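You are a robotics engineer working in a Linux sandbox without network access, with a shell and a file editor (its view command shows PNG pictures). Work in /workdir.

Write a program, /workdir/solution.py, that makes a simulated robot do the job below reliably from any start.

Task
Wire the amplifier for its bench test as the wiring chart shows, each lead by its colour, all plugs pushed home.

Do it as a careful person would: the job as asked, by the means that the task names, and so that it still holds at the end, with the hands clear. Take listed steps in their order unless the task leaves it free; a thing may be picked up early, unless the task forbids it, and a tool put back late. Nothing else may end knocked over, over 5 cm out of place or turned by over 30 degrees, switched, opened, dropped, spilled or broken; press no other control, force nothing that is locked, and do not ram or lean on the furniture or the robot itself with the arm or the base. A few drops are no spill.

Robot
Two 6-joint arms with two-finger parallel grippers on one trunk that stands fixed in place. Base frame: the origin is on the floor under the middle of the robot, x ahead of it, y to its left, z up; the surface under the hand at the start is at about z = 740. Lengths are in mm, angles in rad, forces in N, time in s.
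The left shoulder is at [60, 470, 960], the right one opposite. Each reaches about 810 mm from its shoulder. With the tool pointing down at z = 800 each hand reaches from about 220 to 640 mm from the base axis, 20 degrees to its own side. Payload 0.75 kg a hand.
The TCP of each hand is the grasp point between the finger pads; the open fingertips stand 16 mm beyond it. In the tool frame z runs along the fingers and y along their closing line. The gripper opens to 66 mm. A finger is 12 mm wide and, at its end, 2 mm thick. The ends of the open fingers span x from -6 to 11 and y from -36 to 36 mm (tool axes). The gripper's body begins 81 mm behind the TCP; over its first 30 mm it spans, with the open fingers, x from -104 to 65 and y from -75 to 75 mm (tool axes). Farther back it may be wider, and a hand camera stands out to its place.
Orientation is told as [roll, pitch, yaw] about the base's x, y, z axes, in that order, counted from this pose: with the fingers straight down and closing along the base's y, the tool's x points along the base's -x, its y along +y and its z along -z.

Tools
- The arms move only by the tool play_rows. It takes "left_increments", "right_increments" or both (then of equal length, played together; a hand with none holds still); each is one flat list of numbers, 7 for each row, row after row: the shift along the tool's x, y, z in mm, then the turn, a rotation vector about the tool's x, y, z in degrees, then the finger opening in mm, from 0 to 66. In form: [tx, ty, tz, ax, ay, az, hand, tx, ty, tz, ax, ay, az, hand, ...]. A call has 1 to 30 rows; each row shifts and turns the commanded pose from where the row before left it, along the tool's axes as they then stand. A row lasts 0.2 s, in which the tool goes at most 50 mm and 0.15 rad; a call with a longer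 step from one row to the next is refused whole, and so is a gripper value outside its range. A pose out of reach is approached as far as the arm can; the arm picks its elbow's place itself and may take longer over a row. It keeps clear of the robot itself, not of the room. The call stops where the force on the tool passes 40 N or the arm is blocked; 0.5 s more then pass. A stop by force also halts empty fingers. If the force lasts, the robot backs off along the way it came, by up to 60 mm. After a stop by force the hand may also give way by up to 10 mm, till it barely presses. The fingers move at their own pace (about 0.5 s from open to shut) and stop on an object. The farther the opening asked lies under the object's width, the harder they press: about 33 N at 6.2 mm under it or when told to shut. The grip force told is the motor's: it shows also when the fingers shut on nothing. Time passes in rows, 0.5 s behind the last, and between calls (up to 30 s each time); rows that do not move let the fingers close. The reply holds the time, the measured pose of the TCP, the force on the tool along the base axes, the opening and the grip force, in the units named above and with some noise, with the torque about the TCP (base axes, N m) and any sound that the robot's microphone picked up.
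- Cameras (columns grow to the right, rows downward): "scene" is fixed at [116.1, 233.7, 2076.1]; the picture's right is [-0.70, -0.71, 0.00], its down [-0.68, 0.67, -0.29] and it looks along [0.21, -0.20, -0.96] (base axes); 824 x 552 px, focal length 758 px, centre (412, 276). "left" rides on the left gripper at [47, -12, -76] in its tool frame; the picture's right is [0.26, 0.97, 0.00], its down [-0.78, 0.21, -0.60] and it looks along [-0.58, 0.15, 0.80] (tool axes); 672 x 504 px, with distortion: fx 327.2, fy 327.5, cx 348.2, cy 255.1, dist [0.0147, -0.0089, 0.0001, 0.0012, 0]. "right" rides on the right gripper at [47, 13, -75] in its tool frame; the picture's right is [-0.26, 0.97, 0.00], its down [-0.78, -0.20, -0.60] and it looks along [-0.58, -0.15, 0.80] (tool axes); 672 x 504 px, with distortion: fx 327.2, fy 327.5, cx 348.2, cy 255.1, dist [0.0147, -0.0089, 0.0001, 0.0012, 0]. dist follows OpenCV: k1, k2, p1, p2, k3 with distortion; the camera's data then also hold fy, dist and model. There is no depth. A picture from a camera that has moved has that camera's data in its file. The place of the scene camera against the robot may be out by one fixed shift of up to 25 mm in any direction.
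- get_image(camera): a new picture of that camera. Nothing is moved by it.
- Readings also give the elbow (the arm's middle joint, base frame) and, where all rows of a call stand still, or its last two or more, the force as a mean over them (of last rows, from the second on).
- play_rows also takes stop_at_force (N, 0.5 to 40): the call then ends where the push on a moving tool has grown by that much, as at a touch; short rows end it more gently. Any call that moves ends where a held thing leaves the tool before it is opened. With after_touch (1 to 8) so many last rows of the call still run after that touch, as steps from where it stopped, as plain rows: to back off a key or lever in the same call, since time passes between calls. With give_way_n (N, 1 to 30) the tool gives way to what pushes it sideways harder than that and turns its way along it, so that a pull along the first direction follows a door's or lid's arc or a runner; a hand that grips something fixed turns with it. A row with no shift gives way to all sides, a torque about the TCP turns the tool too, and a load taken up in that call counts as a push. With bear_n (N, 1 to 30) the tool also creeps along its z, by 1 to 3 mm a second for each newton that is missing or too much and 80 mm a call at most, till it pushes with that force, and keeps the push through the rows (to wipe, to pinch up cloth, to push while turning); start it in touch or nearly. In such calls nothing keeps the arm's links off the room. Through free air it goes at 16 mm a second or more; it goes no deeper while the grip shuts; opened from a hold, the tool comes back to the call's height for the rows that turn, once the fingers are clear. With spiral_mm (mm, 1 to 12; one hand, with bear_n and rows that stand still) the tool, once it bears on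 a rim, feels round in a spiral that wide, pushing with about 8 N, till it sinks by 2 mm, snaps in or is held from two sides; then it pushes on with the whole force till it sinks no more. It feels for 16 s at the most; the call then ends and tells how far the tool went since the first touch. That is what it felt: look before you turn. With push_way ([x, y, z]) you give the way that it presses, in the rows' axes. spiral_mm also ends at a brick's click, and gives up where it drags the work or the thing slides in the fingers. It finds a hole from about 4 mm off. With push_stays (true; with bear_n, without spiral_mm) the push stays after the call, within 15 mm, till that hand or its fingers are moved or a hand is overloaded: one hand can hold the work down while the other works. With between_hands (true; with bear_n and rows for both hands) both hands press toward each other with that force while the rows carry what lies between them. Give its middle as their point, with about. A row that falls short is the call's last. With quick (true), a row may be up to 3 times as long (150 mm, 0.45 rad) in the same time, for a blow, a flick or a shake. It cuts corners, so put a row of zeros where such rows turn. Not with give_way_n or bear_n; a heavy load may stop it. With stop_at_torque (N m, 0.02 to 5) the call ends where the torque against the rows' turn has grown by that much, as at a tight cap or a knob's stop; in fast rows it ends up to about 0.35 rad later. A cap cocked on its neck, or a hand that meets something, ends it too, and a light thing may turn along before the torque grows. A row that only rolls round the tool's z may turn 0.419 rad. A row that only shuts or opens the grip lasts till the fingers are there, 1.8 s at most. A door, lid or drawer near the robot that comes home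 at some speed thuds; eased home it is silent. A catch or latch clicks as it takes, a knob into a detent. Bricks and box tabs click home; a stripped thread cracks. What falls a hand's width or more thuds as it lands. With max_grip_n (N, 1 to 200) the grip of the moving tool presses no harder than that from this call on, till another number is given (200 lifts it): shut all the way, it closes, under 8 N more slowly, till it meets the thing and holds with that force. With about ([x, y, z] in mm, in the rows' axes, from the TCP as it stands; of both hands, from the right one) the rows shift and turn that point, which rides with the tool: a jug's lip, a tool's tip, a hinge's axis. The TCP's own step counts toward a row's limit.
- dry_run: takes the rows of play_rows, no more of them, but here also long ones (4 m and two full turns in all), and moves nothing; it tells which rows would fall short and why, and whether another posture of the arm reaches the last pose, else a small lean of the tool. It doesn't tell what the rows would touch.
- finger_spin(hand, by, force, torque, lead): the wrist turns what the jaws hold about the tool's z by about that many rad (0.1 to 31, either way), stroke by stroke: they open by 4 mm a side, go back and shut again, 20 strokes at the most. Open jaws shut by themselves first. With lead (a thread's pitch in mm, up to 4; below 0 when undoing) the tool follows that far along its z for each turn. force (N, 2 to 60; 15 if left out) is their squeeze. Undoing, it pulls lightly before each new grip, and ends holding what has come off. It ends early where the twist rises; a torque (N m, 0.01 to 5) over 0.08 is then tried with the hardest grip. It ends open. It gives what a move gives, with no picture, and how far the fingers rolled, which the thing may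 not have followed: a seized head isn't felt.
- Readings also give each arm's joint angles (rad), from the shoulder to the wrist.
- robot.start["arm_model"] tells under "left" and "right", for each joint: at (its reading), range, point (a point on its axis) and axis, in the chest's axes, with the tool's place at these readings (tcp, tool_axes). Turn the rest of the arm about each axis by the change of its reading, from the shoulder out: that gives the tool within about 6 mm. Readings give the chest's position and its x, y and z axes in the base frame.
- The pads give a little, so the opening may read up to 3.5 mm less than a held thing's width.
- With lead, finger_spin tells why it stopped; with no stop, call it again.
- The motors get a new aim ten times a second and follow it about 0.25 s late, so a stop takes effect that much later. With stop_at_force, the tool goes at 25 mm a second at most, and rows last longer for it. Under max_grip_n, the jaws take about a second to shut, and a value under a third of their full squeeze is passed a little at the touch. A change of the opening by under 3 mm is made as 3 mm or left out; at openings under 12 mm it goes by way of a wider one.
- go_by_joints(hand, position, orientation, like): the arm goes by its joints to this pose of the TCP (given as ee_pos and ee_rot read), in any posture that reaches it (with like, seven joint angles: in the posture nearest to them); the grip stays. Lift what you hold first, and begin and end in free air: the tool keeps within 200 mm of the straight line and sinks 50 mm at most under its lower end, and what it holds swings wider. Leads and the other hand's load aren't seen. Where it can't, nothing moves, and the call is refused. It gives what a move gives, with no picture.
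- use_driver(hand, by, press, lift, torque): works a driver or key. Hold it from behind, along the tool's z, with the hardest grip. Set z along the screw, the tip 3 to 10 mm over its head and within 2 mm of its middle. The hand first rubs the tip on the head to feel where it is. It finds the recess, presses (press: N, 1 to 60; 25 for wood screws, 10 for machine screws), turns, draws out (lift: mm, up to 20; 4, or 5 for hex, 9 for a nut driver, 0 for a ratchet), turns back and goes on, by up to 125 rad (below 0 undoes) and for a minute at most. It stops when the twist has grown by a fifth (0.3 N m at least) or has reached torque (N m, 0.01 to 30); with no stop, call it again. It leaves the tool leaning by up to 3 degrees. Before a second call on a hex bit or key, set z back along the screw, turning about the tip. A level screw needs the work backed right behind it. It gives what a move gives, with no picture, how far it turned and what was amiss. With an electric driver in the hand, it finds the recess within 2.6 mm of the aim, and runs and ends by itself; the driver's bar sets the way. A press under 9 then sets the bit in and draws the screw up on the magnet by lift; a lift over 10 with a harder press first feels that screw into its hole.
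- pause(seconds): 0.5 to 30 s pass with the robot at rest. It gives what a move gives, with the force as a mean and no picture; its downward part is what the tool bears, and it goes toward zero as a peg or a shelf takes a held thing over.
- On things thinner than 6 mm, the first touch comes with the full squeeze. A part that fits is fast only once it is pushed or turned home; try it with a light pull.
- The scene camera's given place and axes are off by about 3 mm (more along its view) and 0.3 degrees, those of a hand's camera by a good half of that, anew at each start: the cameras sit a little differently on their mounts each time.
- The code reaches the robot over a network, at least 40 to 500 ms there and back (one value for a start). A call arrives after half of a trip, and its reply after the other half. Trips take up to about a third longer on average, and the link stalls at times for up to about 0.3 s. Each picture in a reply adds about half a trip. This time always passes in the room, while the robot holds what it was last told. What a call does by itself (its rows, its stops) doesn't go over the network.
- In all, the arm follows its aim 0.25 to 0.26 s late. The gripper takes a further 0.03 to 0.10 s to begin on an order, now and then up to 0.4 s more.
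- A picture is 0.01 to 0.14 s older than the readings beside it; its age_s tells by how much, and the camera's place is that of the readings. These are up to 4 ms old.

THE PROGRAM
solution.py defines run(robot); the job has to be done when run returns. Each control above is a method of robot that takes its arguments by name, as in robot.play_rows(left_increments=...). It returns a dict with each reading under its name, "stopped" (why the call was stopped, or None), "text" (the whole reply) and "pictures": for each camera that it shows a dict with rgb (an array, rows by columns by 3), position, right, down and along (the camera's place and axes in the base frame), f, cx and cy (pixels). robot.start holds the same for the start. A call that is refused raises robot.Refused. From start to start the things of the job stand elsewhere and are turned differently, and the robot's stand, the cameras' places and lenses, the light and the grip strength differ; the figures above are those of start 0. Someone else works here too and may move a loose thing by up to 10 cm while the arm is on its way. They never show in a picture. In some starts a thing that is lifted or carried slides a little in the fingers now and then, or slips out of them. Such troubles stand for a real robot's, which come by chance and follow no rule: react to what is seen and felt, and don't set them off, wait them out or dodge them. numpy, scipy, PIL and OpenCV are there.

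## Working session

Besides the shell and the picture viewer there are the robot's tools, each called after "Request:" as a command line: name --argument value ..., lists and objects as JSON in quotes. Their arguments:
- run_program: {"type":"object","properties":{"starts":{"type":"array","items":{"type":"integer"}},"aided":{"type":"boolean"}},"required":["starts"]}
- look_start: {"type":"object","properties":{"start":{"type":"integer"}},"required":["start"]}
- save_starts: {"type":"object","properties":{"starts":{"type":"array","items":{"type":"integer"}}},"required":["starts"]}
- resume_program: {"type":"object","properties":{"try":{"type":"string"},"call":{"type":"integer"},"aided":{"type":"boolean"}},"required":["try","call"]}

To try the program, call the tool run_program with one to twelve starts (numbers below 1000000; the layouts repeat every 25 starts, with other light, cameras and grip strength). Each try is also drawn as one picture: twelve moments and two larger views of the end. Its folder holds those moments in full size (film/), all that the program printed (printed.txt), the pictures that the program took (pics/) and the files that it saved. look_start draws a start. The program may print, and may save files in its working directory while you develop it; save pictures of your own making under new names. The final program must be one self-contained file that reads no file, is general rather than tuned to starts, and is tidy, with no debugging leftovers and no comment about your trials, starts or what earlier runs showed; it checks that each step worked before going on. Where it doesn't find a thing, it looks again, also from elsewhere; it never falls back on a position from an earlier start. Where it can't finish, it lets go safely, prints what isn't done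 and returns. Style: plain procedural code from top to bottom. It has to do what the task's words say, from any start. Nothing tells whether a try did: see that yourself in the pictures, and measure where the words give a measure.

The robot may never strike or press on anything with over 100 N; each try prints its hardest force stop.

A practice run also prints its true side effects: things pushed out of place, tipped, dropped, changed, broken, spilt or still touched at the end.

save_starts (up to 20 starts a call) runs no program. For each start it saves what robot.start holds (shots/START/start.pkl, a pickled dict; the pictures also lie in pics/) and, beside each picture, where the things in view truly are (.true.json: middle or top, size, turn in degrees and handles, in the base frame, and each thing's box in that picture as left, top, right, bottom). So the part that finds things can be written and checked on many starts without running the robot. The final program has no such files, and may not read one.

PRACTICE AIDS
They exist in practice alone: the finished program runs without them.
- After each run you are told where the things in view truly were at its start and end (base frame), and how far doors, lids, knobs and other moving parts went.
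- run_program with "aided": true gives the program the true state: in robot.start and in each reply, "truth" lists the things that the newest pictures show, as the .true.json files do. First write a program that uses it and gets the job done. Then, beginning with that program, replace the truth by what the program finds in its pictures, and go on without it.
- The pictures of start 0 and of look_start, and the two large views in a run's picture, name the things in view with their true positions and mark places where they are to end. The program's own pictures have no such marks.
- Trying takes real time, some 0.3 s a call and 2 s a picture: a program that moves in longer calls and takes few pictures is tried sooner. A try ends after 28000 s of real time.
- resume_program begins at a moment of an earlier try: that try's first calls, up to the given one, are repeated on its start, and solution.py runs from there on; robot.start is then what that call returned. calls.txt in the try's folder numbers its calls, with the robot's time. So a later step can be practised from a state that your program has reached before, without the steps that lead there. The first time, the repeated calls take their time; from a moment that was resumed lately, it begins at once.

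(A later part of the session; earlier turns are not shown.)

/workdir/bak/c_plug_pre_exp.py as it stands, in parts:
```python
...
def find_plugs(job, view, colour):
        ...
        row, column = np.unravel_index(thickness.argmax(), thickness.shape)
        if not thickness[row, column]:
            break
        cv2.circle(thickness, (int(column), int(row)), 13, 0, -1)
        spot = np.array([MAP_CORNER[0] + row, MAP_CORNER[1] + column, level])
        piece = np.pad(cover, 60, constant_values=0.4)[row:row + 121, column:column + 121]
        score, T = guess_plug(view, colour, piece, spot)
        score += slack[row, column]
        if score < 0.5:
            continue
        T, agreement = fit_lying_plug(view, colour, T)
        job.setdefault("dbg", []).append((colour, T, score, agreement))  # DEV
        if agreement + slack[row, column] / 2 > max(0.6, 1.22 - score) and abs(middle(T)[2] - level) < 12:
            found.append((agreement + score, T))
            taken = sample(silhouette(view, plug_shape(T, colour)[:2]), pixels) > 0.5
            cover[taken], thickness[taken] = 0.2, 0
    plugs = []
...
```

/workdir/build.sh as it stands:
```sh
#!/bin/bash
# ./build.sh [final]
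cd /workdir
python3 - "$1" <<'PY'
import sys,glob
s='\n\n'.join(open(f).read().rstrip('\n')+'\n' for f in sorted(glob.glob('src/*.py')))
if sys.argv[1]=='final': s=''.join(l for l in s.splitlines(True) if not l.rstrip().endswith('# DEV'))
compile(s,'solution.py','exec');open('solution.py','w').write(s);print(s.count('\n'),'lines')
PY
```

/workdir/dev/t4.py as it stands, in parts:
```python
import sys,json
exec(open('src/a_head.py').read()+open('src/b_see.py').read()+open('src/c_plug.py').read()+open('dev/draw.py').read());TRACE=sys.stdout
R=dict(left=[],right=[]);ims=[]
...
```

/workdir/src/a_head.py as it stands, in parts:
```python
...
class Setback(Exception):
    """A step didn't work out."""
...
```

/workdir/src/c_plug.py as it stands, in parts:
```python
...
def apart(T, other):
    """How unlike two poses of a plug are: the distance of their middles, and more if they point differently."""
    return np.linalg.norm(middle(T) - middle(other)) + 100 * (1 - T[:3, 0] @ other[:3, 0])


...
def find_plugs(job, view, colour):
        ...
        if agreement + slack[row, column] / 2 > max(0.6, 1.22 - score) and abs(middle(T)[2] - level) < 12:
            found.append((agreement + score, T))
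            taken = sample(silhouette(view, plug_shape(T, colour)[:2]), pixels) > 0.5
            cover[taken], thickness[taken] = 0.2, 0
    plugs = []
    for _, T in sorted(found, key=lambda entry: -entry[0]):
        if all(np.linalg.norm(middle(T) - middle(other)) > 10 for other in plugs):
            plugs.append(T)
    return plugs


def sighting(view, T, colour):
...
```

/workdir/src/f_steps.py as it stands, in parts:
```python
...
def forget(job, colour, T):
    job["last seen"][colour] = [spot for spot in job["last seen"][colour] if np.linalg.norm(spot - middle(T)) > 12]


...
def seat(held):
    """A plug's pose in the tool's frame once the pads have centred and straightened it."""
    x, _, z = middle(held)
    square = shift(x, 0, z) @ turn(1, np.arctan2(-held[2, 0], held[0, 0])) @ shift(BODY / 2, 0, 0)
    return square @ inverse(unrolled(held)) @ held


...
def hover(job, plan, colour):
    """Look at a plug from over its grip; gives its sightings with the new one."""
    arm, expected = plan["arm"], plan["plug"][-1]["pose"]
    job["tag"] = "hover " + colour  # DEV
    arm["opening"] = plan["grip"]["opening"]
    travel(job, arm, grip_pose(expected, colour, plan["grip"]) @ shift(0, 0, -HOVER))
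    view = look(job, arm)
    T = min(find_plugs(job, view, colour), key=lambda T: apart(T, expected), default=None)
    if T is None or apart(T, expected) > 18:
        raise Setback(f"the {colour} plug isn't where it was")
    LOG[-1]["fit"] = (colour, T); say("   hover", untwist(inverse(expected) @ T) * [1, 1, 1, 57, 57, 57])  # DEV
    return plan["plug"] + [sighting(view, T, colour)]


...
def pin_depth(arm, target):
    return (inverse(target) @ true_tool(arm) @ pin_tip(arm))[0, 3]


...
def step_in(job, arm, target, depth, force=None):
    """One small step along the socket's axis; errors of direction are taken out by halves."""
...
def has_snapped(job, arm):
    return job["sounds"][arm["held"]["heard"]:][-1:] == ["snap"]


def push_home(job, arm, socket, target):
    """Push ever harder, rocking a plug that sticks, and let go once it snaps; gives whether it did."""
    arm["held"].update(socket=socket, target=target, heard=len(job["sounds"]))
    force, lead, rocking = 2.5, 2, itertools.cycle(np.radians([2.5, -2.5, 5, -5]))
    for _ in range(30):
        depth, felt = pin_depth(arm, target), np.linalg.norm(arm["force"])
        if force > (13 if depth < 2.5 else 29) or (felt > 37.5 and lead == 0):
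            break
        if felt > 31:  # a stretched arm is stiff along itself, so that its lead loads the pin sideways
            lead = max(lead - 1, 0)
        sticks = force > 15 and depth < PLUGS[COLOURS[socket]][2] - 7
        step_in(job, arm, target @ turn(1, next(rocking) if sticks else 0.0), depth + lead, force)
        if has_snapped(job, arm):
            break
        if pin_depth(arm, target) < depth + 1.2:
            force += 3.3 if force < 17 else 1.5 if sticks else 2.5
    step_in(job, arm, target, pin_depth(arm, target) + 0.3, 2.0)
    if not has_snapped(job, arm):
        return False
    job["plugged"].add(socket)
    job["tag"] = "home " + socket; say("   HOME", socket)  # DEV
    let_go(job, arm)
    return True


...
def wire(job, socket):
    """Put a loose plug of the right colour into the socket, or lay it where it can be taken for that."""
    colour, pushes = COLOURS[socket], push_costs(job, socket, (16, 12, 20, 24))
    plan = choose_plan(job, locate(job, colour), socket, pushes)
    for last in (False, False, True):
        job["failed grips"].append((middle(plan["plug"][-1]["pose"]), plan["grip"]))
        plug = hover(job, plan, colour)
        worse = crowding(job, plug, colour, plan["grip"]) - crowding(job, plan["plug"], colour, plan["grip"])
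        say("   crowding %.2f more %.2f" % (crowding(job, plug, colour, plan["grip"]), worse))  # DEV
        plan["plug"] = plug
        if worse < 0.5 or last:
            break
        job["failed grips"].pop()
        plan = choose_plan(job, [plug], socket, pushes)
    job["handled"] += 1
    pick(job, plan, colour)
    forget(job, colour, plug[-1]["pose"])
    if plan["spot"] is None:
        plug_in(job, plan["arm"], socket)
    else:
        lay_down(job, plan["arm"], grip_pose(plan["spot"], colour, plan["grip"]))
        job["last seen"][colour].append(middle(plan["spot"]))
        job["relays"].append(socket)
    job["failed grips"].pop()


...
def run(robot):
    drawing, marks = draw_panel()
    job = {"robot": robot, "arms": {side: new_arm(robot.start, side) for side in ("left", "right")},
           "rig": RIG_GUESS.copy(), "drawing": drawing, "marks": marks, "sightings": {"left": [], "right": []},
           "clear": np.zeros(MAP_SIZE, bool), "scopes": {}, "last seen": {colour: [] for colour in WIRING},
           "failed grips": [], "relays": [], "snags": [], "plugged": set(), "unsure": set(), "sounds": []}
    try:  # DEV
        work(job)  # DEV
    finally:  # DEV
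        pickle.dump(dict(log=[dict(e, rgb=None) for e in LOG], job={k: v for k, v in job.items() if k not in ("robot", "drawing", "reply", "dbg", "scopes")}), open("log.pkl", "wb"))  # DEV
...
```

View /workdir/v/a.png

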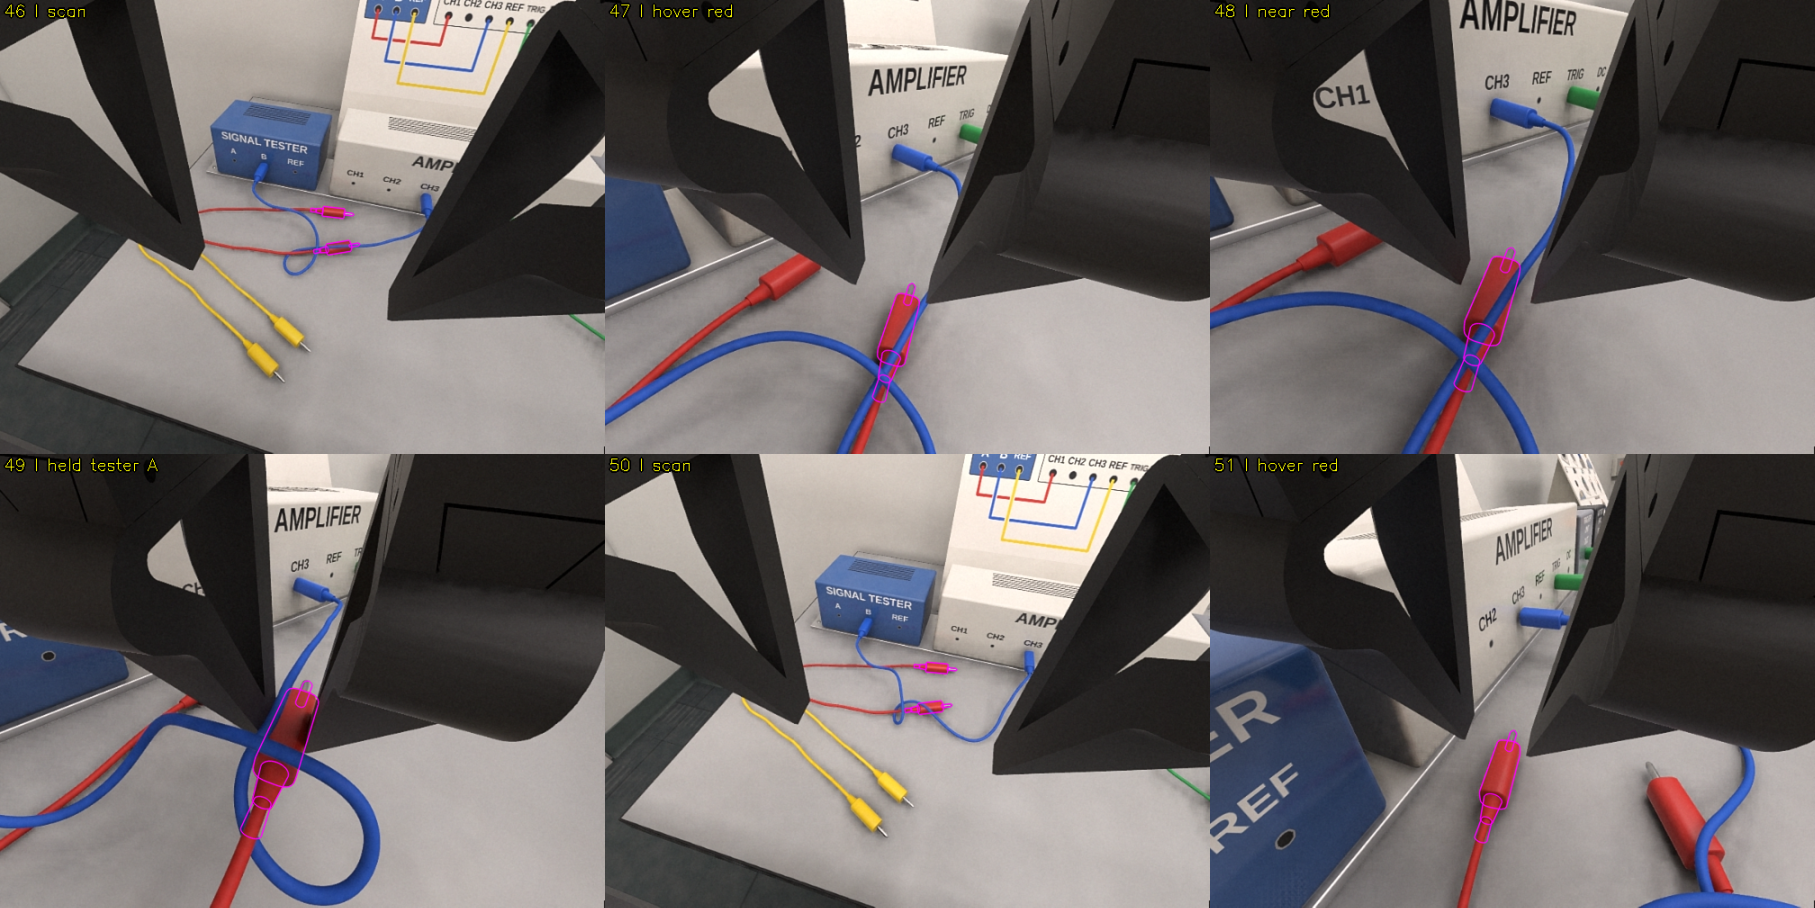

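```bash
cd /workdir && python3 dev/t31.py g5gate k48g k48gate -v | grep -v "^odd"; sed -n 1,290p src/b_see.py
```

```text
g5gate recall 430 / 431 odd 29 | clump 42 / 59 wrong 6 time 0.48
k48g recall 428 / 431 odd 27 | clump 37 / 59 wrong 10 time 0.43
k48gate recall 424 / 431 odd 27 | clump 41 / 59 wrong 3 time 0.49
miss ('014_start4', 60, 'black', 'hove') [ 370. -324.  747.]
miss ('015_start17', 13, 'black', 'scan') [ 359. -330.  743.]
miss ('015_start23', 15, 'black', 'scan') [ 294. -190.  746.]
miss ('019_start31', 68, 'black', 'scan') [ 344. -335.  746.]
miss ('019_start31', 72, 'black', 'scan') [ 344. -335.  746.]
miss ('019_start34', 53, 'black', 'hove') [ 440. -367.  749.]
miss ('019_start35', 15, 'black', 'scan') [ 337. -234.  752.]
# ---------------------------------------------------------------- pictures

def listen(job, reply):
    job["sounds"] += re.findall("snap|pop", str(reply.get("heard")))


def look(job, arm):
    """A new picture from the arm's camera, with what is needed to place it."""
    reply = job["robot"].get_image(camera=arm["side"])
    listen(job, reply)
    rgb = reply["pictures"][arm["side"]]["rgb"]
    LOG.append(dict(side=arm["side"], rgb=rgb, q=arm["q"].copy(), gap=arm["gap"], errors=arm["errors"].copy(), rig=job["rig"].copy(), held=arm["held"] and {k: v for k, v in arm["held"].items() if k != "blind"}, tag=job.get("tag"), plugged=set(job["plugged"]))); say("   PIC", len(LOG) - 1, job.get("tag"))  # DEV
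    return new_view(arm, np.ascontiguousarray(rgb, np.uint8))


def new_view(arm, rgb):
    grey = cv2.cvtColor(rgb, cv2.COLOR_RGB2GRAY).astype(np.float32)
    view = {"arm": arm, "q": arm["q"].copy(), "gap": arm["gap"], "rgb": rgb, "grey": grey}
    view["camera"] = camera_pose(arm, view["q"], arm["errors"])
    fingers = silhouette(view, [place(true_tool(arm), part) for part in finger_parts(arm["gap"], 2.0)])
    view["light"] = np.percentile(grey[~fingers], 70)
    table = np.median(rgb[abs(grey / view["light"] - 1) < 0.15][::16], 0)
    view["balanced"] = rgb * (view["light"] / table).astype(np.float32)
    dull = np.ptp(rgb, axis=2) < 14 + 0.3 * grey
    view["blind"] = grow(fingers & dull & (grey < 0.65 * view["light"]), 2)
    return view


def camera_pose(arm, q, errors):
    return true_tool(arm, q, errors) @ arm["mount"] @ twist(errors[10:])


def to_pixels(arm, points):
    """Pixels of points that are given in the camera's frame."""
    fx, fy, cx, cy = arm["lens"]
    k1, k2, p1, p2, _ = arm["distortion"]
    depth = np.maximum(points[..., 2], 1.0)
    x, y = points[..., 0] / depth, points[..., 1] / depth
    xd, yd = np.clip(x, -1.5, 1.5), np.clip(y, -1.5, 1.5)
    r = xd * xd + yd * yd
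    radial = 1 + k1 * r + k2 * r * r
    return np.stack([fx * (x * radial + 2 * p1 * xd * yd + p2 * (r + 2 * xd * xd)) + cx,
                     fy * (y * radial + 2 * p2 * xd * yd + p1 * (r + 2 * yd * yd)) + cy], -1)


def project(view, points):
    return to_pixels(view["arm"], place(inverse(view["camera"]), points))


def cast(view, pixels, axis, level, frame=np.eye(4)):
    """Where the rays of these pixels meet the plane on which the frame's coordinate has that level."""
    fx, fy, cx, cy = view["arm"]["lens"]
    matrix = np.array([[fx, 0, cx], [0, fy, cy], [0, 0, 1.0]])
    flat = cv2.undistortPoints(np.array(pixels, float).reshape(-1, 1, 2), matrix, view["arm"]["distortion"])
    camera = inverse(frame) @ view["camera"]
    rays = np.c_[flat[:, 0], np.ones(len(flat))] @ camera[:3, :3].T
    return camera[:3, 3] + rays * ((level - camera[axis, 3]) / rays[:, axis])[:, None]


def sample(image, pixels, outside=0.0):
    grid = np.float32(pixels).reshape(len(pixels), -1, 2)
    values = cv2.remap(np.asarray(image, np.float32), grid, None, cv2.INTER_LINEAR, borderValue=outside)
    return values.reshape(pixels.shape[:-1])


def grow(mask, radius):
    disc = cv2.getStructuringElement(cv2.MORPH_ELLIPSE, (2 * radius + 1, 2 * radius + 1))
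    return cv2.dilate(mask.astype(np.uint8), disc) > 0


def silhouette(view, parts):
    """The pixels that convex parts cover."""
    mask = np.zeros(view["grey"].shape, np.uint8)
    for part in parts:
        corners = np.clip(project(view, part), -20000, 20000) * 8
        cv2.fillConvexPoly(mask, cv2.convexHull(corners.astype(np.int32)), 1, cv2.LINE_8, 3)
    return mask > 0


def finger_parts(gap, margin=0.0):
    """Both fingers as convex pieces in the tool's frame, each made of two rings of four corners."""
    rings = np.array([[(x, gap / 2 + y, z + margin) for x in (x0 - margin, x1 + margin)
                       for y in (y0 - margin, y1 + margin)] for z, x0, x1, y0, y1 in FINGER])
    return [np.vstack(pair) * [1, side, 1] for side in (-1, 1) for pair in zip(rings, rings[1:])]


def fingertip_pixels(arm, errors, side, inward=0.0):
    """Where the rear corner of a wide open fingertip shows, or a point of the finger that far within."""
    corner = np.array([FINGER[0][2], side * OPEN / 2, FINGER[0][0]]) + inward * np.array([-0.2, 0.3 * side, -1])
    return to_pixels(arm, place(inverse(arm["mount"] @ twist(errors[10:])), corner))


def note_fingertips(view):
    """Keep the pixels of the open fingertips that stand out in a picture: they tell how the camera sits."""
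    arm = view["arm"]
    for side, tips in arm["fingertips"].items():
        expected, within = (fingertip_pixels(arm, arm["errors"], side, inward) for inward in (0, 10))
        grid = expected + np.mgrid[-24:24:0.25, -24:24:0.25].T
        grey = sample(view["grey"], grid)
        dark, bright = np.percentile(grey, (5, 70))
        _, labels = cv2.connectedComponents(np.uint8(grey < (dark + bright) / 2))
        finger = grid[labels == np.argmax(np.bincount(labels[labels > 0], minlength=1))]
        tip = finger[np.argmax(finger @ (expected - within))]
        if bright > 2 * dark and abs(tip - expected).max() < 18:
            tips.append(tip)
    say("   tips", [np.array(t[-1]) for t in arm["fingertips"].values() if t], [fingertip_pixels(arm, arm["errors"], side) for side in (-1, 1)])  # DEV


# ---------------------------------------------------------------- the rig

def rig_frame(rig):
    return shift(*rig[:3]) @ turn(2, rig[3])


def draw_text(text):
    """White on black, 100 pixels to the size of the type."""
    cells = []
    for letter in text:
        width = next(w for letters, w in LETTER_WIDTHS.items() if letter in letters)
        cell = np.zeros((69, width), np.uint8)
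        if letter != " ":
            canvas = np.zeros((160, 160), np.uint8)
            cv2.putText(canvas, letter, (20, 130), cv2.FONT_HERSHEY_SIMPLEX, 3.4, 255, 11, cv2.LINE_AA)
            x, y, w, h = cv2.boundingRect(canvas)
            left = 2 if letter in "ATY" else 4 if letter in "CGOS23" else 6
            right = 20 if letter == "1" else 6 if letter in "HIMNU" else 3
            cell[:, left:width - right] = cv2.resize(canvas[y:y + h, x:x + w], (width - left - right, 69),
                                                     interpolation=cv2.INTER_AREA)
        cells.append(cell)
    return cv2.GaussianBlur(np.hstack(cells).astype(np.float32) / 255, (0, 0), 1.5)


def draw_panel():
    """A grey drawing of the boxes' fronts, and its landmarks: name, y, z, half width, half height."""
    y, z = np.meshgrid(PANEL_CORNER[0] - np.arange(780 * PANEL_SCALE) / PANEL_SCALE,
                       PANEL_CORNER[1] - np.arange(120 * PANEL_SCALE) / PANEL_SCALE)
    drawing = np.full(y.shape, 128.0)
    for middle, half, top, grey in BOXES:
        drawing[(abs(y - middle) < half) & (z < top)] = grey
    ink = np.where(drawing > 150, 30, 200)
    marks = []
    for text, ty, tz, size in LETTERING:
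        letters = draw_text(text)
        rows, columns = letters.shape
        cover = sample(letters, np.stack([(ty - y) * 100 / size + (columns - 1) / 2,
                                          (tz - z) * 98 / size + (rows - 1) / 2], -1))
        drawing += cover * (ink - drawing)
        width = columns * size / 100
        pieces = int(np.ceil(width / 35))
        marks += [(text, round(ty + width * ((k + 0.5) / pieces - 0.5)), round(tz),
                   round(width / pieces / 2) + 2, round(size * 0.35) + 2) for k in range(pieces)]
    for name, (sy, hole) in SOCKETS.items():
        distance = np.hypot(y - sy, z)
        for radius, grey in ((hole / 2 + 0.7, 110), (hole / 2, 28)):
            drawing += np.clip((radius - distance) * PANEL_SCALE + 0.5, 0, 1) * (grey - drawing)
        marks.append((name + " socket", sy, 0, 6, 6))
    return drawing.astype(np.float32), marks


def match_patch(job, view, frame, patch, reach, share=0.75, stride=1):
    """Seek a patch of the drawing (y, z, half width, half height) on the plane of the frame.

    At least that share of it must be in sight. Gives the likeness and the place found, in the frame.
    """
    y, z, half_y, half_z = patch
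    distance = np.linalg.norm(place(frame, [0, y, z]) - view["camera"][:3, 3])
    column, row = (PANEL_CORNER[0] - y) * PANEL_SCALE, (PANEL_CORNER[1] - z) * PANEL_SCALE
    w, h = half_y * PANEL_SCALE, half_z * PANEL_SCALE
    model = job["drawing"][row - h:row + h + 1, column - w:column + w + 1]
    blur = PANEL_SCALE * min(0.65 * distance / view["arm"]["lens"][0], 1.5)
    model = cv2.GaussianBlur(model, (0, 0), blur, borderType=cv2.BORDER_REPLICATE)[::stride, ::stride]
    model = model - model.mean()
    step = stride / PANEL_SCALE
    ys, zs = np.meshgrid(y + half_y + reach - step * np.arange(model.shape[1] + round(2 * reach / step)),
                         z + half_z + reach - step * np.arange(model.shape[0] + round(2 * reach / step)))
    pixels = project(view, place(frame, np.stack([0 * ys, ys, zs], -1)))
    seen = (sample(view["blind"], pixels, 1.0) < 0.01).astype(np.float32)
    if seen.sum() < share * model.size / 2:
        return 0.0, None
    image = (sample(view["grey"], pixels) - 128) * seen
    ones = np.ones_like(model)
    count, sum_i, sum_ii, sum_m, sum_mm, sum_im = (
        cv2.matchTemplate(a, b, cv2.TM_CCORR) for a, b in
        ((seen, ones), (image, ones), (image ** 2, ones), (seen, model), (seen, model ** 2), (image, model)))
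    count = np.maximum(count, 1)
    spread_i, spread_m = sum_ii - sum_i ** 2 / count, sum_mm - sum_m ** 2 / count
    likeness = (sum_im - sum_i * sum_m / count) / np.sqrt(np.maximum(spread_i * spread_m, 1))
    usable = (spread_m > share * (model ** 2).sum()) & (spread_i > 0.03 * spread_m)
    r, c = np.unravel_index(np.argmax(likeness * usable), likeness.shape)
    around = likeness[max(r - 1, 0):r + 2, max(c - 1, 0):c + 2]
    if not usable[r, c] or around.shape != (3, 3):
        return 0.0, None
    return likeness[r, c], np.array([0, y + reach - step * (c + peak(*around[1])),
                                     z + reach - step * (r + peak(*around[:, 1]))])


def peak(before, at, after):
    """The offset of the top of the parabola through three values."""
    return np.clip((before - after) / (2 * np.minimum(before - 2 * at + after, -1e-9)), -0.5, 0.5)


def find_title(job, view):
    """Seek the widest titles far from where they are expected; gives the two ends of the best."""
    best = (0.0, None, None)
    for text, y, z, size in TITLES[:2]:
        half = round(draw_text(text).shape[1] * size / 200)
        patch = (y, round(z), half, round(size * 0.35) + 2)
        for depth in range(-60, 61, 15):
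            for roll in np.radians([-7.5, -4.5, -1.5, 1.5, 4.5, 7.5]):
                frame = rig_frame(job["rig"]) @ shift(depth, y, z) @ turn(0, roll) @ shift(0, -y, -z)
                likeness, found = match_patch(job, view, frame, patch, 130, stride=3)
                if likeness > best[0]:
                    ends = np.array([[0, -half, 0], [0, half, 0]])
                    best = likeness, ends + [0, *patch[:2]], project(view, place(frame, found + ends))
    say("   title", best[0], best[1] is not None and best[1].mean(0))  # DEV
    return best[1:] if best[0] > 0.55 else None


def find_marks(job, view, reach):
    """The landmarks in a picture: their places on the rig and their pixels."""
    frame, points, pixels = rig_frame(job["rig"]), [], []
    camera = place(inverse(frame), view["camera"][:3, 3])
    for name, *patch in job["marks"]:
        point = np.array([0, *patch[:2]])
        distance = np.linalg.norm(point - camera)
        if name.endswith("socket") and (reach > 6 or distance > 260 or name[:-7] in job["plugged"]):
            continue
        if distance < 480 and -camera[0] > 0.4 * distance:
            likeness, found = match_patch(job, view, frame, patch, reach)
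            if likeness > 0.7:
                points.append(point)
                pixels.append(project(view, place(frame, found)))
    return np.reshape(points, (-1, 3)), np.reshape(pixels, (-1, 2))


def misses(arm, rig, errors, sightings):
    """How many pixels the landmarks lie from where these figures put them."""
    postures, points, pixels = zip(*sightings)
    to_camera = inverse(camera_pose(arm, np.array(postures), errors)) @ rig_frame(rig)
    to_camera = np.repeat(to_camera, [len(p) for p in points], axis=0)
    local = np.einsum("nij,nj->ni", to_camera[:, :3, :3], np.vstack(points)) + to_camera[:, :3, 3]
    return to_pixels(arm, local) - np.vstack(pixels)


def calibrate(job, tolerance):
    """Fit the rig's place and both arms' errors to all the landmarks seen so far."""
    arms = list(job["arms"].values())
    doubt = np.r_[RIG_DOUBT, ARM_DOUBT, ARM_DOUBT]
    guess = np.r_[RIG_GUESS, 0 * ARM_DOUBT, 0 * ARM_DOUBT]
    tips = [(k, side, np.median(seen, 0)) for k, arm in enumerate(arms)
            for side, seen in arm["fingertips"].items() if len(seen) >= 3]

    def residuals(x):
        rig, *errors = np.split(guess + x * doubt, [4, 4 + len(ARM_DOUBT)])
        off = np.vstack([misses(arm, rig, e, job["sightings"][arm["side"]])
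                         for arm, e in zip(arms, errors) if job["sightings"][arm["side"]]]
                        + [2 * (fingertip_pixels(arms[k], errors[k], side) - tip) for k, side, tip in tips])
        size = (off ** 2).sum(1, keepdims=True) / tolerance ** 2 + 1e-9
        return np.r_[(off * np.sqrt(np.log1p(size) / size)).ravel(), x]

    now = np.r_[job["rig"], arms[0]["errors"], arms[1]["errors"]]
    fit = least_squares(residuals, (now - guess) / doubt, method="lm", ftol=1e-4, max_nfev=800)
    job["rig"], arms[0]["errors"], arms[1]["errors"] = np.split(guess + fit.x * doubt, [4, 4 + len(ARM_DOUBT)])


def register(job, view, reaches, from_title=False):
    """Add a picture's landmarks to the calibration, if enough of them agree."""
    arm = view["arm"]
    sightings = job["sightings"][arm["side"]]
    before = job["rig"], [a["errors"] for a in job["arms"].values()], list(sightings)
    for reach in ([None] if from_title else []) + list(reaches):
        marks = find_title(job, view) if reach is None else find_marks(job, view, reach)
        if marks is None or len(marks[0]) < 2:
            break
        sightings[:] = before[2] + [(view["q"], *marks)]
        calibrate(job, 100.0 if reach is None else reach / 2)
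        view["camera"] = camera_pose(arm, view["q"], arm["errors"])
    else:
        off = np.linalg.norm(misses(arm, job["rig"], arm["errors"], sightings[-1:]), axis=1)
        say("   marks", len(off), "good", (off < 2.5).sum(), "median %.2f" % np.median(off), "rig", job["rig"] * [1, 1, 1, 57.3], np.degrees(arm["errors"][:10]), arm["errors"][10:13])  # DEV
        if (off < 2.5).sum() >= max(6 if from_title else 2, 0.6 * len(off)):
            return True
    say("   not registered")  # DEV
    job["rig"], errors, sightings[:] = before
    for other, kept in zip(job["arms"].values(), errors):
        other["errors"] = kept
    view["camera"] = camera_pose(arm, view["q"], arm["errors"])
    return False
```

```bash
cd /workdir && cat dev/pins.py; python3 dev/pins.py 019_start36 | cut -c1-260; python3 dev/pins.py 019_start48 | cut -c1-260
```

```text
import re,sys,glob
for run in sys.argv[1:]:
 for d in sorted(glob.glob(f'runs/{run}*')):
  print('#####',d);s='';snap=False;F=0
  for l in open(d+'/trace.txt'):
    if 'PIC' in l and 'close' in l: s=l.strip()+': '
    if l.startswith(('   HOME','   FAILED','!!')) and s: print(s,l.split()[0]);s='   ' if 'FAILED' in l else ''
    if l.startswith('     c'):
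        snap='snap' in l;F=sum(float(x)**2 for x in re.search(r'F \[(.*?)\]',l)[1].split(','))**.5
    m=re.match(r'\s+pin \[(.*?)\] \[(.*?)\] (\S+)',l)
    if m and s:
        p=[float(x) for x in m[1].split()];s+=f"{p[0]:.1f}({p[1]:.1f},{p[2]:.1f})"+('' if m[3]=='None' else f'F{float(m[3]):.0f}')+(f'*SNAP[{F:.0f}N]' if snap else '')+' '
##### runs/019_start36
PIC 22 close trigger OUT: -9.9(0.9,0.1) -6.8(0.2,0.1) -3.9(0.4,0.1) -1.5(0.8,-0.6) 2.5(-0.1,0.4)F2 6.1(0.1,0.3)F2 9.2(-0.1,-0.1)F2 10.5(-0.0,-0.3)F2 11.7(0.2,-0.2)F2 12.1(0.3,-0.6)F2 13.4(0.5,-0.7)F6 15.2(0.5,-0.6)F6 17.0(0.2,-0.4)F6 17.0(0.3,-0.5)F6 17.2(0.3,
PIC 27 close TRIG: -10.6(-0.1,-0.3) -7.4(0.3,-0.9) -4.2(-0.1,-0.5) -1.5(0.3,0.2) 2.1(-0.7,0.3)F2 4.6(-0.4,-0.1)F2 7.5(-0.2,-0.0)F2 9.9(-0.0,0.0)F2 11.2(-0.1,-0.4)F2 11.3(-0.0,-0.5)F2 13.7(0.1,-0.5)F6 15.9(-0.0,-0.5)F6 17.2(0.0,-0.7)F6 17.3(0.1,-0.8)F6 18.4(0.3
PIC 32 close battery OUT: -10.5(0.4,0.1) -7.2(0.4,0.5) -4.0(0.2,-0.8) -1.2(0.3,-0.0) 0.9(0.1,0.5)F2 2.1(-0.1,0.2)F2 3.8(-0.2,0.1)F6 4.9(-0.1,0.2)F6 7.4(-0.2,0.4)F9 9.0(-0.1,0.3)F9*SNAP[23N] 8.9(-0.1,0.4)F2  HOME
PIC 37 close DC: -11.2(-0.0,-0.4) -7.4(-0.7,-0.9) -4.5(0.4,-1.1) -2.1(-0.2,-0.8) -0.3(0.0,0.0)F2 1.3(0.1,-0.0)F2 1.5(0.2,-0.0)F2 2.3(0.2,0.1)F6 4.2(0.2,-0.0)F9 5.1(0.3,-0.1)F9 7.5(0.2,0.2)F12*SNAP[22N] 7.7(0.2,0.1)F2  HOME
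PIC 42 close tester A: -11.1(-0.1,-0.3) -7.8(-0.2,-0.4) -4.6(-0.2,-0.4) -2.1(-0.2,-0.6) 0.9(0.8,0.4)F2 3.1(0.2,-0.3)F2 4.4(0.2,-0.8)F2 5.4(0.1,-0.9)F2 6.0(-0.1,-1.1)F6 8.8(0.3,-0.9)F9 9.9(0.2,-0.9)F9 11.0(-0.1,-1.2)F12 13.3(-0.2,-1.1)F16 15.6(0.1,-1.1)F16*SNAP
PIC 50 close CH1: -11.0(0.8,-0.7) -7.3(0.5,-0.7) -3.7(-0.0,-0.1) -2.3(0.1,0.4) 1.4(0.6,0.7)F2 3.2(-0.0,0.2)F2 4.6(-0.2,-0.1)F2 7.2(-0.1,0.1)F2 7.5(-0.3,-0.1)F2 8.5(-0.3,-0.5)F6 8.7(-0.4,-0.8)F9 9.5(-0.2,-1.8)F12 9.6(-0.2,-1.8)F16 9.5(-0.2,-1.8)F19 9.6(-0.1,-1.
PIC 52 close CH1: -10.8(0.3,0.0) -7.7(0.2,-0.2) -4.2(-0.1,-0.9) -2.2(0.1,-0.9) 0.4(1.4,0.1)F2 2.6(-0.0,0.1)F2 3.8(0.1,-0.0)F2 4.6(-0.1,-0.2)F2 7.3(-0.3,-0.1)F6 8.5(-0.2,-0.2)F6 8.7(-0.3,-0.3)F6 9.7(-0.5,-0.4)F9 10.5(-0.2,-0.5)F12 14.3(-0.2,-0.2)F16*SNAP[29N] 1
PIC 57 close tester B: -10.9(-0.4,-0.5) -7.0(-0.5,-0.0) -4.4(-0.9,-0.2) -2.1(0.1,-0.1) 1.4(1.0,0.2)F2 3.2(0.4,-0.6)F2 3.7(0.1,-0.7)F2 6.8(0.2,-0.8)F6 8.1(0.0,-0.7)F6 8.5(-0.1,-0.8)F6 9.3(-0.1,-0.8)F9 9.8(-0.3,-1.0)F12 10.8(-0.3,-0.9)F16 14.4(-0.3,-0.6)F19*SNAP
PIC 65 close CH3: -11.4(-0.8,-0.8) -7.6(0.2,-1.2) -4.7(-0.0,-0.6) -1.7(-0.3,-0.5) 1.0(-0.6,0.3)F2 2.9(0.3,0.1)F2 4.1(0.6,-0.1)F2 4.6(0.7,-0.1)F2 7.7(0.4,0.4)F6 8.5(0.5,0.1)F6 9.1(0.6,-0.0)F9 9.6(0.3,0.0)F12 13.5(0.4,0.1)F16*SNAP[17N] 13.8(0.5,0.1)F2  HOME
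PIC 70 close tester REF: -11.2(-0.1,-0.2) -7.0(-0.2,0.1) -5.0(0.1,-1.0) -1.4(-0.4,-0.2) 1.6(0.3,0.5)F2 3.3(0.1,-0.8)F2 4.2(0.3,-0.8)F2 5.2(0.0,-0.8)F6 9.2(-0.2,-1.1)F9 9.9(-0.3,-0.9)F9 10.4(0.0,-1.0)F12 14.3(-0.0,-1.1)F16*SNAP[25N] 14.3(0.1,-0.9)F2  HOME
PIC 75 close REF: -10.8(-0.5,0.1) -7.1(0.4,-1.3) -4.1(-0.2,-0.6) -1.8(0.5,0.5) 1.4(0.2,0.3)F2 3.0(0.6,0.0)F2 3.8(0.6,-0.3)F2 4.8(0.6,-0.0)F6 7.6(0.5,0.2)F9 8.9(0.4,0.0)F9 9.8(0.7,-0.3)F9 11.4(0.8,-0.2)F12 14.2(0.7,-0.1)F12*SNAP[31N] 14.2(0.8,-0.2)F2  HOME
##### runs/019_start48
PIC 21 close trigger OUT: -10.4(-0.2,-0.1) -7.4(0.0,0.2) -4.3(-0.1,-1.1) -1.9(0.1,0.1) 1.6(-0.3,1.1)F2 4.2(-0.0,-0.3)F2 6.1(-0.1,-0.2)F2 8.2(-0.0,-0.1)F2 9.8(-0.1,-0.2)F2 10.8(-0.3,-0.4)F2 12.5(-0.2,-0.5)F6 14.4(-0.0,-0.6)F6 17.6(-0.3,-0.3)F6 19.0(-0.0,-0.6)F6
PIC 26 close TRIG: -12.1(0.5,-0.8) -7.4(-0.6,-1.4) -5.0(0.3,-1.2) -1.4(0.4,-0.1) 2.1(-0.4,1.3)F2 6.0(-0.3,0.5)F2 8.9(-0.2,0.5)F2 10.2(-0.3,0.2)F2 11.5(-0.3,0.2)F2 12.3(-0.2,0.0)F2 14.2(-0.4,0.1)F6 16.0(-0.4,0.2)F6 17.7(-0.3,0.1)F6 18.8(-0.3,0.2)F6 19.4(-0.1,-0
PIC 31 close battery OUT: -10.8(0.3,-0.3) -7.9(-0.1,-0.4) -4.1(-0.8,-1.0) -2.0(0.1,-0.3) 0.0(-0.1,-0.0)F2 1.8(-0.4,-0.2)F2 2.8(-0.3,-0.2)F2 4.0(-0.5,-0.2)F6 5.3(-0.3,-0.2)F9 5.8(-0.2,-0.6)F9 8.4(-0.1,-0.6)F12*SNAP[16N] 8.5(-0.0,-0.6)F2  HOME
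PIC 36 close DC: -11.4(-0.3,0.1) -7.0(0.4,0.0) -4.2(-0.3,-0.3) -2.1(-0.5,-0.7) 0.5(-0.5,-0.5)F2 1.5(-0.2,-0.5)F2 2.4(-0.1,-0.5)F6 4.4(-0.2,-0.6)F9 5.0(-0.1,-0.5)F9 5.8(0.1,-0.4)F12 8.3(0.1,-0.2)F16*SNAP[20N] 8.5(-0.1,-0.2)F2  HOME
PIC 44 close tester A: -10.6(-0.3,0.2) -7.4(-0.1,0.2) -4.3(0.4,-0.6) -2.5(0.4,-0.4) 1.1(0.9,0.9)F2 3.0(-0.1,0.1)F2 4.3(-0.3,0.2)F2 4.7(-0.2,0.1)F2 7.0(-0.1,0.3)F6 8.5(-0.1,0.2)F6 8.8(-0.1,0.1)F6 9.8(-0.1,0.0)F9 10.4(-0.1,-0.1)F12 14.4(-0.1,-0.1)F16*SNAP[24N] 1
PIC 49 close CH1: -10.9(0.1,-0.6) -7.7(1.2,-0.6) -4.5(0.3,-0.3) -1.2(0.5,-0.4) 1.5(0.6,0.1)F2 3.2(-0.0,-0.3)F2 4.2(-0.2,-0.5)F2 4.9(-0.2,-0.6)F6 7.9(0.2,-0.3)F9 9.0(0.2,-0.6)F9 9.8(-0.1,-0.7)F12 10.4(-0.1,-0.5)F16 13.6(0.5,-0.2)F19*SNAP[19N] 13.5(0.0,-0.1)F2  
PIC 54 close tester REF: -10.7(-0.1,-0.3) -7.3(-0.4,-0.0) -4.0(-0.1,-0.3) -1.6(0.2,-0.3) 1.7(0.6,0.1)F2 3.4(0.1,-0.3)F2 4.3(0.0,-0.4)F2 7.2(0.1,-0.4)F6 8.5(0.1,-0.4)F6 9.3(-0.3,-0.7)F6 9.8(-0.2,-0.4)F9 10.2(-0.1,-0.5)F12 14.2(0.2,-0.5)F16*SNAP[22N] 14.3(-0.1,-
PIC 59 close REF: -10.9(0.3,-0.3) -7.7(0.2,-0.9) -4.8(0.4,0.1) -1.7(-0.6,-0.1) 1.8(-0.7,0.6)F2 2.9(-0.5,-0.4)F2 4.9(-0.5,-0.8)F6 8.0(-0.1,-0.5)F6 9.1(-0.4,-0.5)F6 10.0(-0.3,-0.8)F9 11.1(-0.0,-0.8)F12 13.5(0.0,-0.4)F16*SNAP[21N] 13.9(-0.3,-0.5)F2  HOME
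PIC 64 close tester B: -11.0(-0.0,-0.5) -7.1(0.1,-0.1) -4.1(0.3,-0.8) -2.5(-0.1,-0.6) 0.2(1.6,0.1)F2 2.7(0.1,0.1)F2 4.2(-0.2,0.0)F2 4.6(-0.1,-0.1)F2 7.5(-0.2,-0.1)F6 8.5(-0.2,-0.2)F6 9.1(-0.4,-0.5)F9 9.3(-0.3,-0.5)F12 9.6(-0.3,-0.5)F16 11.2(-0.1,-0.6)F19 11.6(
PIC 72 close CH3: -10.7(-0.3,-0.9) -7.0(-0.7,-0.6) -3.4(0.8,-0.6) -2.4(-0.4,-0.9) 0.8(-0.7,0.8)F2 1.6(-0.7,0.1)F2 3.9(0.2,-0.5)F6 4.8(-0.1,-0.4)F6 7.6(0.1,-0.4)F9 9.1(0.2,-0.3)F9 9.6(0.2,-0.4)F9 10.2(0.2,-0.4)F12 13.2(0.3,-0.3)F16*SNAP[21N] 13.6(0.1,-0.3)F2  H
```

```bash
cd /workdir && export OMP_NUM_THREADS=1 && (python3 dev/t30.py c5 red,blue,yellow,green 019; GATE=0.4 python3 dev/t30.py c4 red,blue,yellow,green 019) 2>&1 | tail -5; python3 dev/t31.py c5 c4 -v
```

```text
c5 recall 668 / 670 odd 7 | clump 0 / 0 wrong 0 time 0.25
c4 recall 670 / 670 odd 7 | clump 0 / 0 wrong 0 time 0.26
odd ('019_start29', 12, 'red', 'scan') [ 525. -139.  746.] -104 0.53 0.74
odd ('019_start29', 16, 'red', 'scan') [ 522. -139.  746.] -102 0.59 0.77
odd ('019_start36', 12, 'yellow', 'scan') [328.  11. 745.] -79 0.55 0.73
odd ('019_start37', 53, 'blue', 'scan') [ 395. -167.  743.] -102 0.90 0.63
odd ('019_start37', 54, 'blue', 'hove') [ 379. -166.  745.] -98 0.70 0.66
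odd ('019_start37', 55, 'blue', 'hove') [ 379. -166.  745.] -98 0.73 0.76
odd ('019_start48', 16, 'blue', 'scan') [383. -14. 743.] -79 0.82 0.69
```

```bash
cd /workdir && cp bak/c_plug_pre_exp.py src/c_plug.py && python3 - <<'PY'
import re
p='src/c_plug.py';s=open(p).read()
assert "if score < 0.5:" in s
s=s.replace("if score < 0.5:","if score < 0.4:")
open(p,'w').write(s)
p='src/f_steps.py';s=open(p).read()
s=s.replace('''            return plugs
    raise Setback(f"no loose {colour} plug is in sight")''','''            return plugs
    job["sought in vain"] += 1
    raise Setback(f"no loose {colour} plug is in sight")''')
s=s.replace('''    if T is None or apart(T, expected) > 18:
        raise Setback''','''    if T is None or apart(T, expected) > 18:
        job["sought in vain"] += 1
        raise Setback''')
s=s.replace('''    forget(job, colour, plug[-1]["pose"])
    if plan["spot"] is None:''','''    forget(job, colour, plug[-1]["pose"])
    job["sought in vain"] = 0
    if plan["spot"] is None:''')
s=s.replace('''"failed grips": [], "relays": [], "snags": [], "plugged": set(), "unsure": set(), "sounds": []}''','''"sought in vain": 0, "failed grips": [], "relays": [], "snags": [], "plugged": set(), "unsure": set(),
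           "sounds": []}''')
s=s.replace('''def push_home(job, arm, socket, target):
''','''def press_on(job, arm, target, force):
    """Press a plug that has snapped till it sinks no more, as it may snap short of its seat."""
    for _ in range(3):
        depth = pin_depth(arm, target)
        if np.linalg.norm(arm["force"]) < 29:
            step_in(job, arm, target, depth + 1.5, max(force, 16))
        if pin_depth(arm, target) < depth + 0.5:
            break


def push_home(job, arm, socket, target):
''')
s=s.replace('''        if has_snapped(job, arm):
            break
        if pin_depth(arm, target) < depth + 1.2:''','''        if has_snapped(job, arm):
            press_on(job, arm, target, force)
            break
        if pin_depth(arm, target) < depth + 1.2:''')
open(p,'w').write(s)
PY
diff -r bak/src019 src; ./build.sh
```

```text
diff -r bak/src019/c_plug.py src/c_plug.py
38c38
<             size = int(30 * view["arm"]["lens"][0] / (view["camera"][2, 3] - TABLE))
---
>             size = int(48 * view["arm"]["lens"][0] / (view["camera"][2, 3] - TABLE))
201c201,202
<     Less is asked of the shape where a patch is so thick that two plugs may lie side by side.
---
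>     Less is asked of the shape where a patch is so thick that two plugs may lie side by side,
>     and the more often a plug has just been sought in vain.
211a213
>     slack += 0.05 * min(job["sought in vain"], 4)
221c223
<         if score < 0.5:
---
>         if score < 0.4:
diff -r bak/src019/f_steps.py src/f_steps.py
67a68
>     job["sought in vain"] += 1
121a123
>         job["sought in vain"] += 1
232a235,244
> def press_on(job, arm, target, force):
>     """Press a plug that has snapped till it sinks no more, as it may snap short of its seat."""
>     for _ in range(3):
>         depth = pin_depth(arm, target)
>         if np.linalg.norm(arm["force"]) < 29:
>             step_in(job, arm, target, depth + 1.5, max(force, 16))
>         if pin_depth(arm, target) < depth + 0.5:
>             break
> 
> 
245a258
>             press_on(job, arm, target, force)
325a339
>     job["sought in vain"] = 0
424c438,439
<            "failed grips": [], "relays": [], "snags": [], "plugged": set(), "unsure": set(), "sounds": []}
---
>            "sought in vain": 0, "failed grips": [], "relays": [], "snags": [], "plugged": set(), "unsure": set(),
>            "sounds": []}
1600 lines
```

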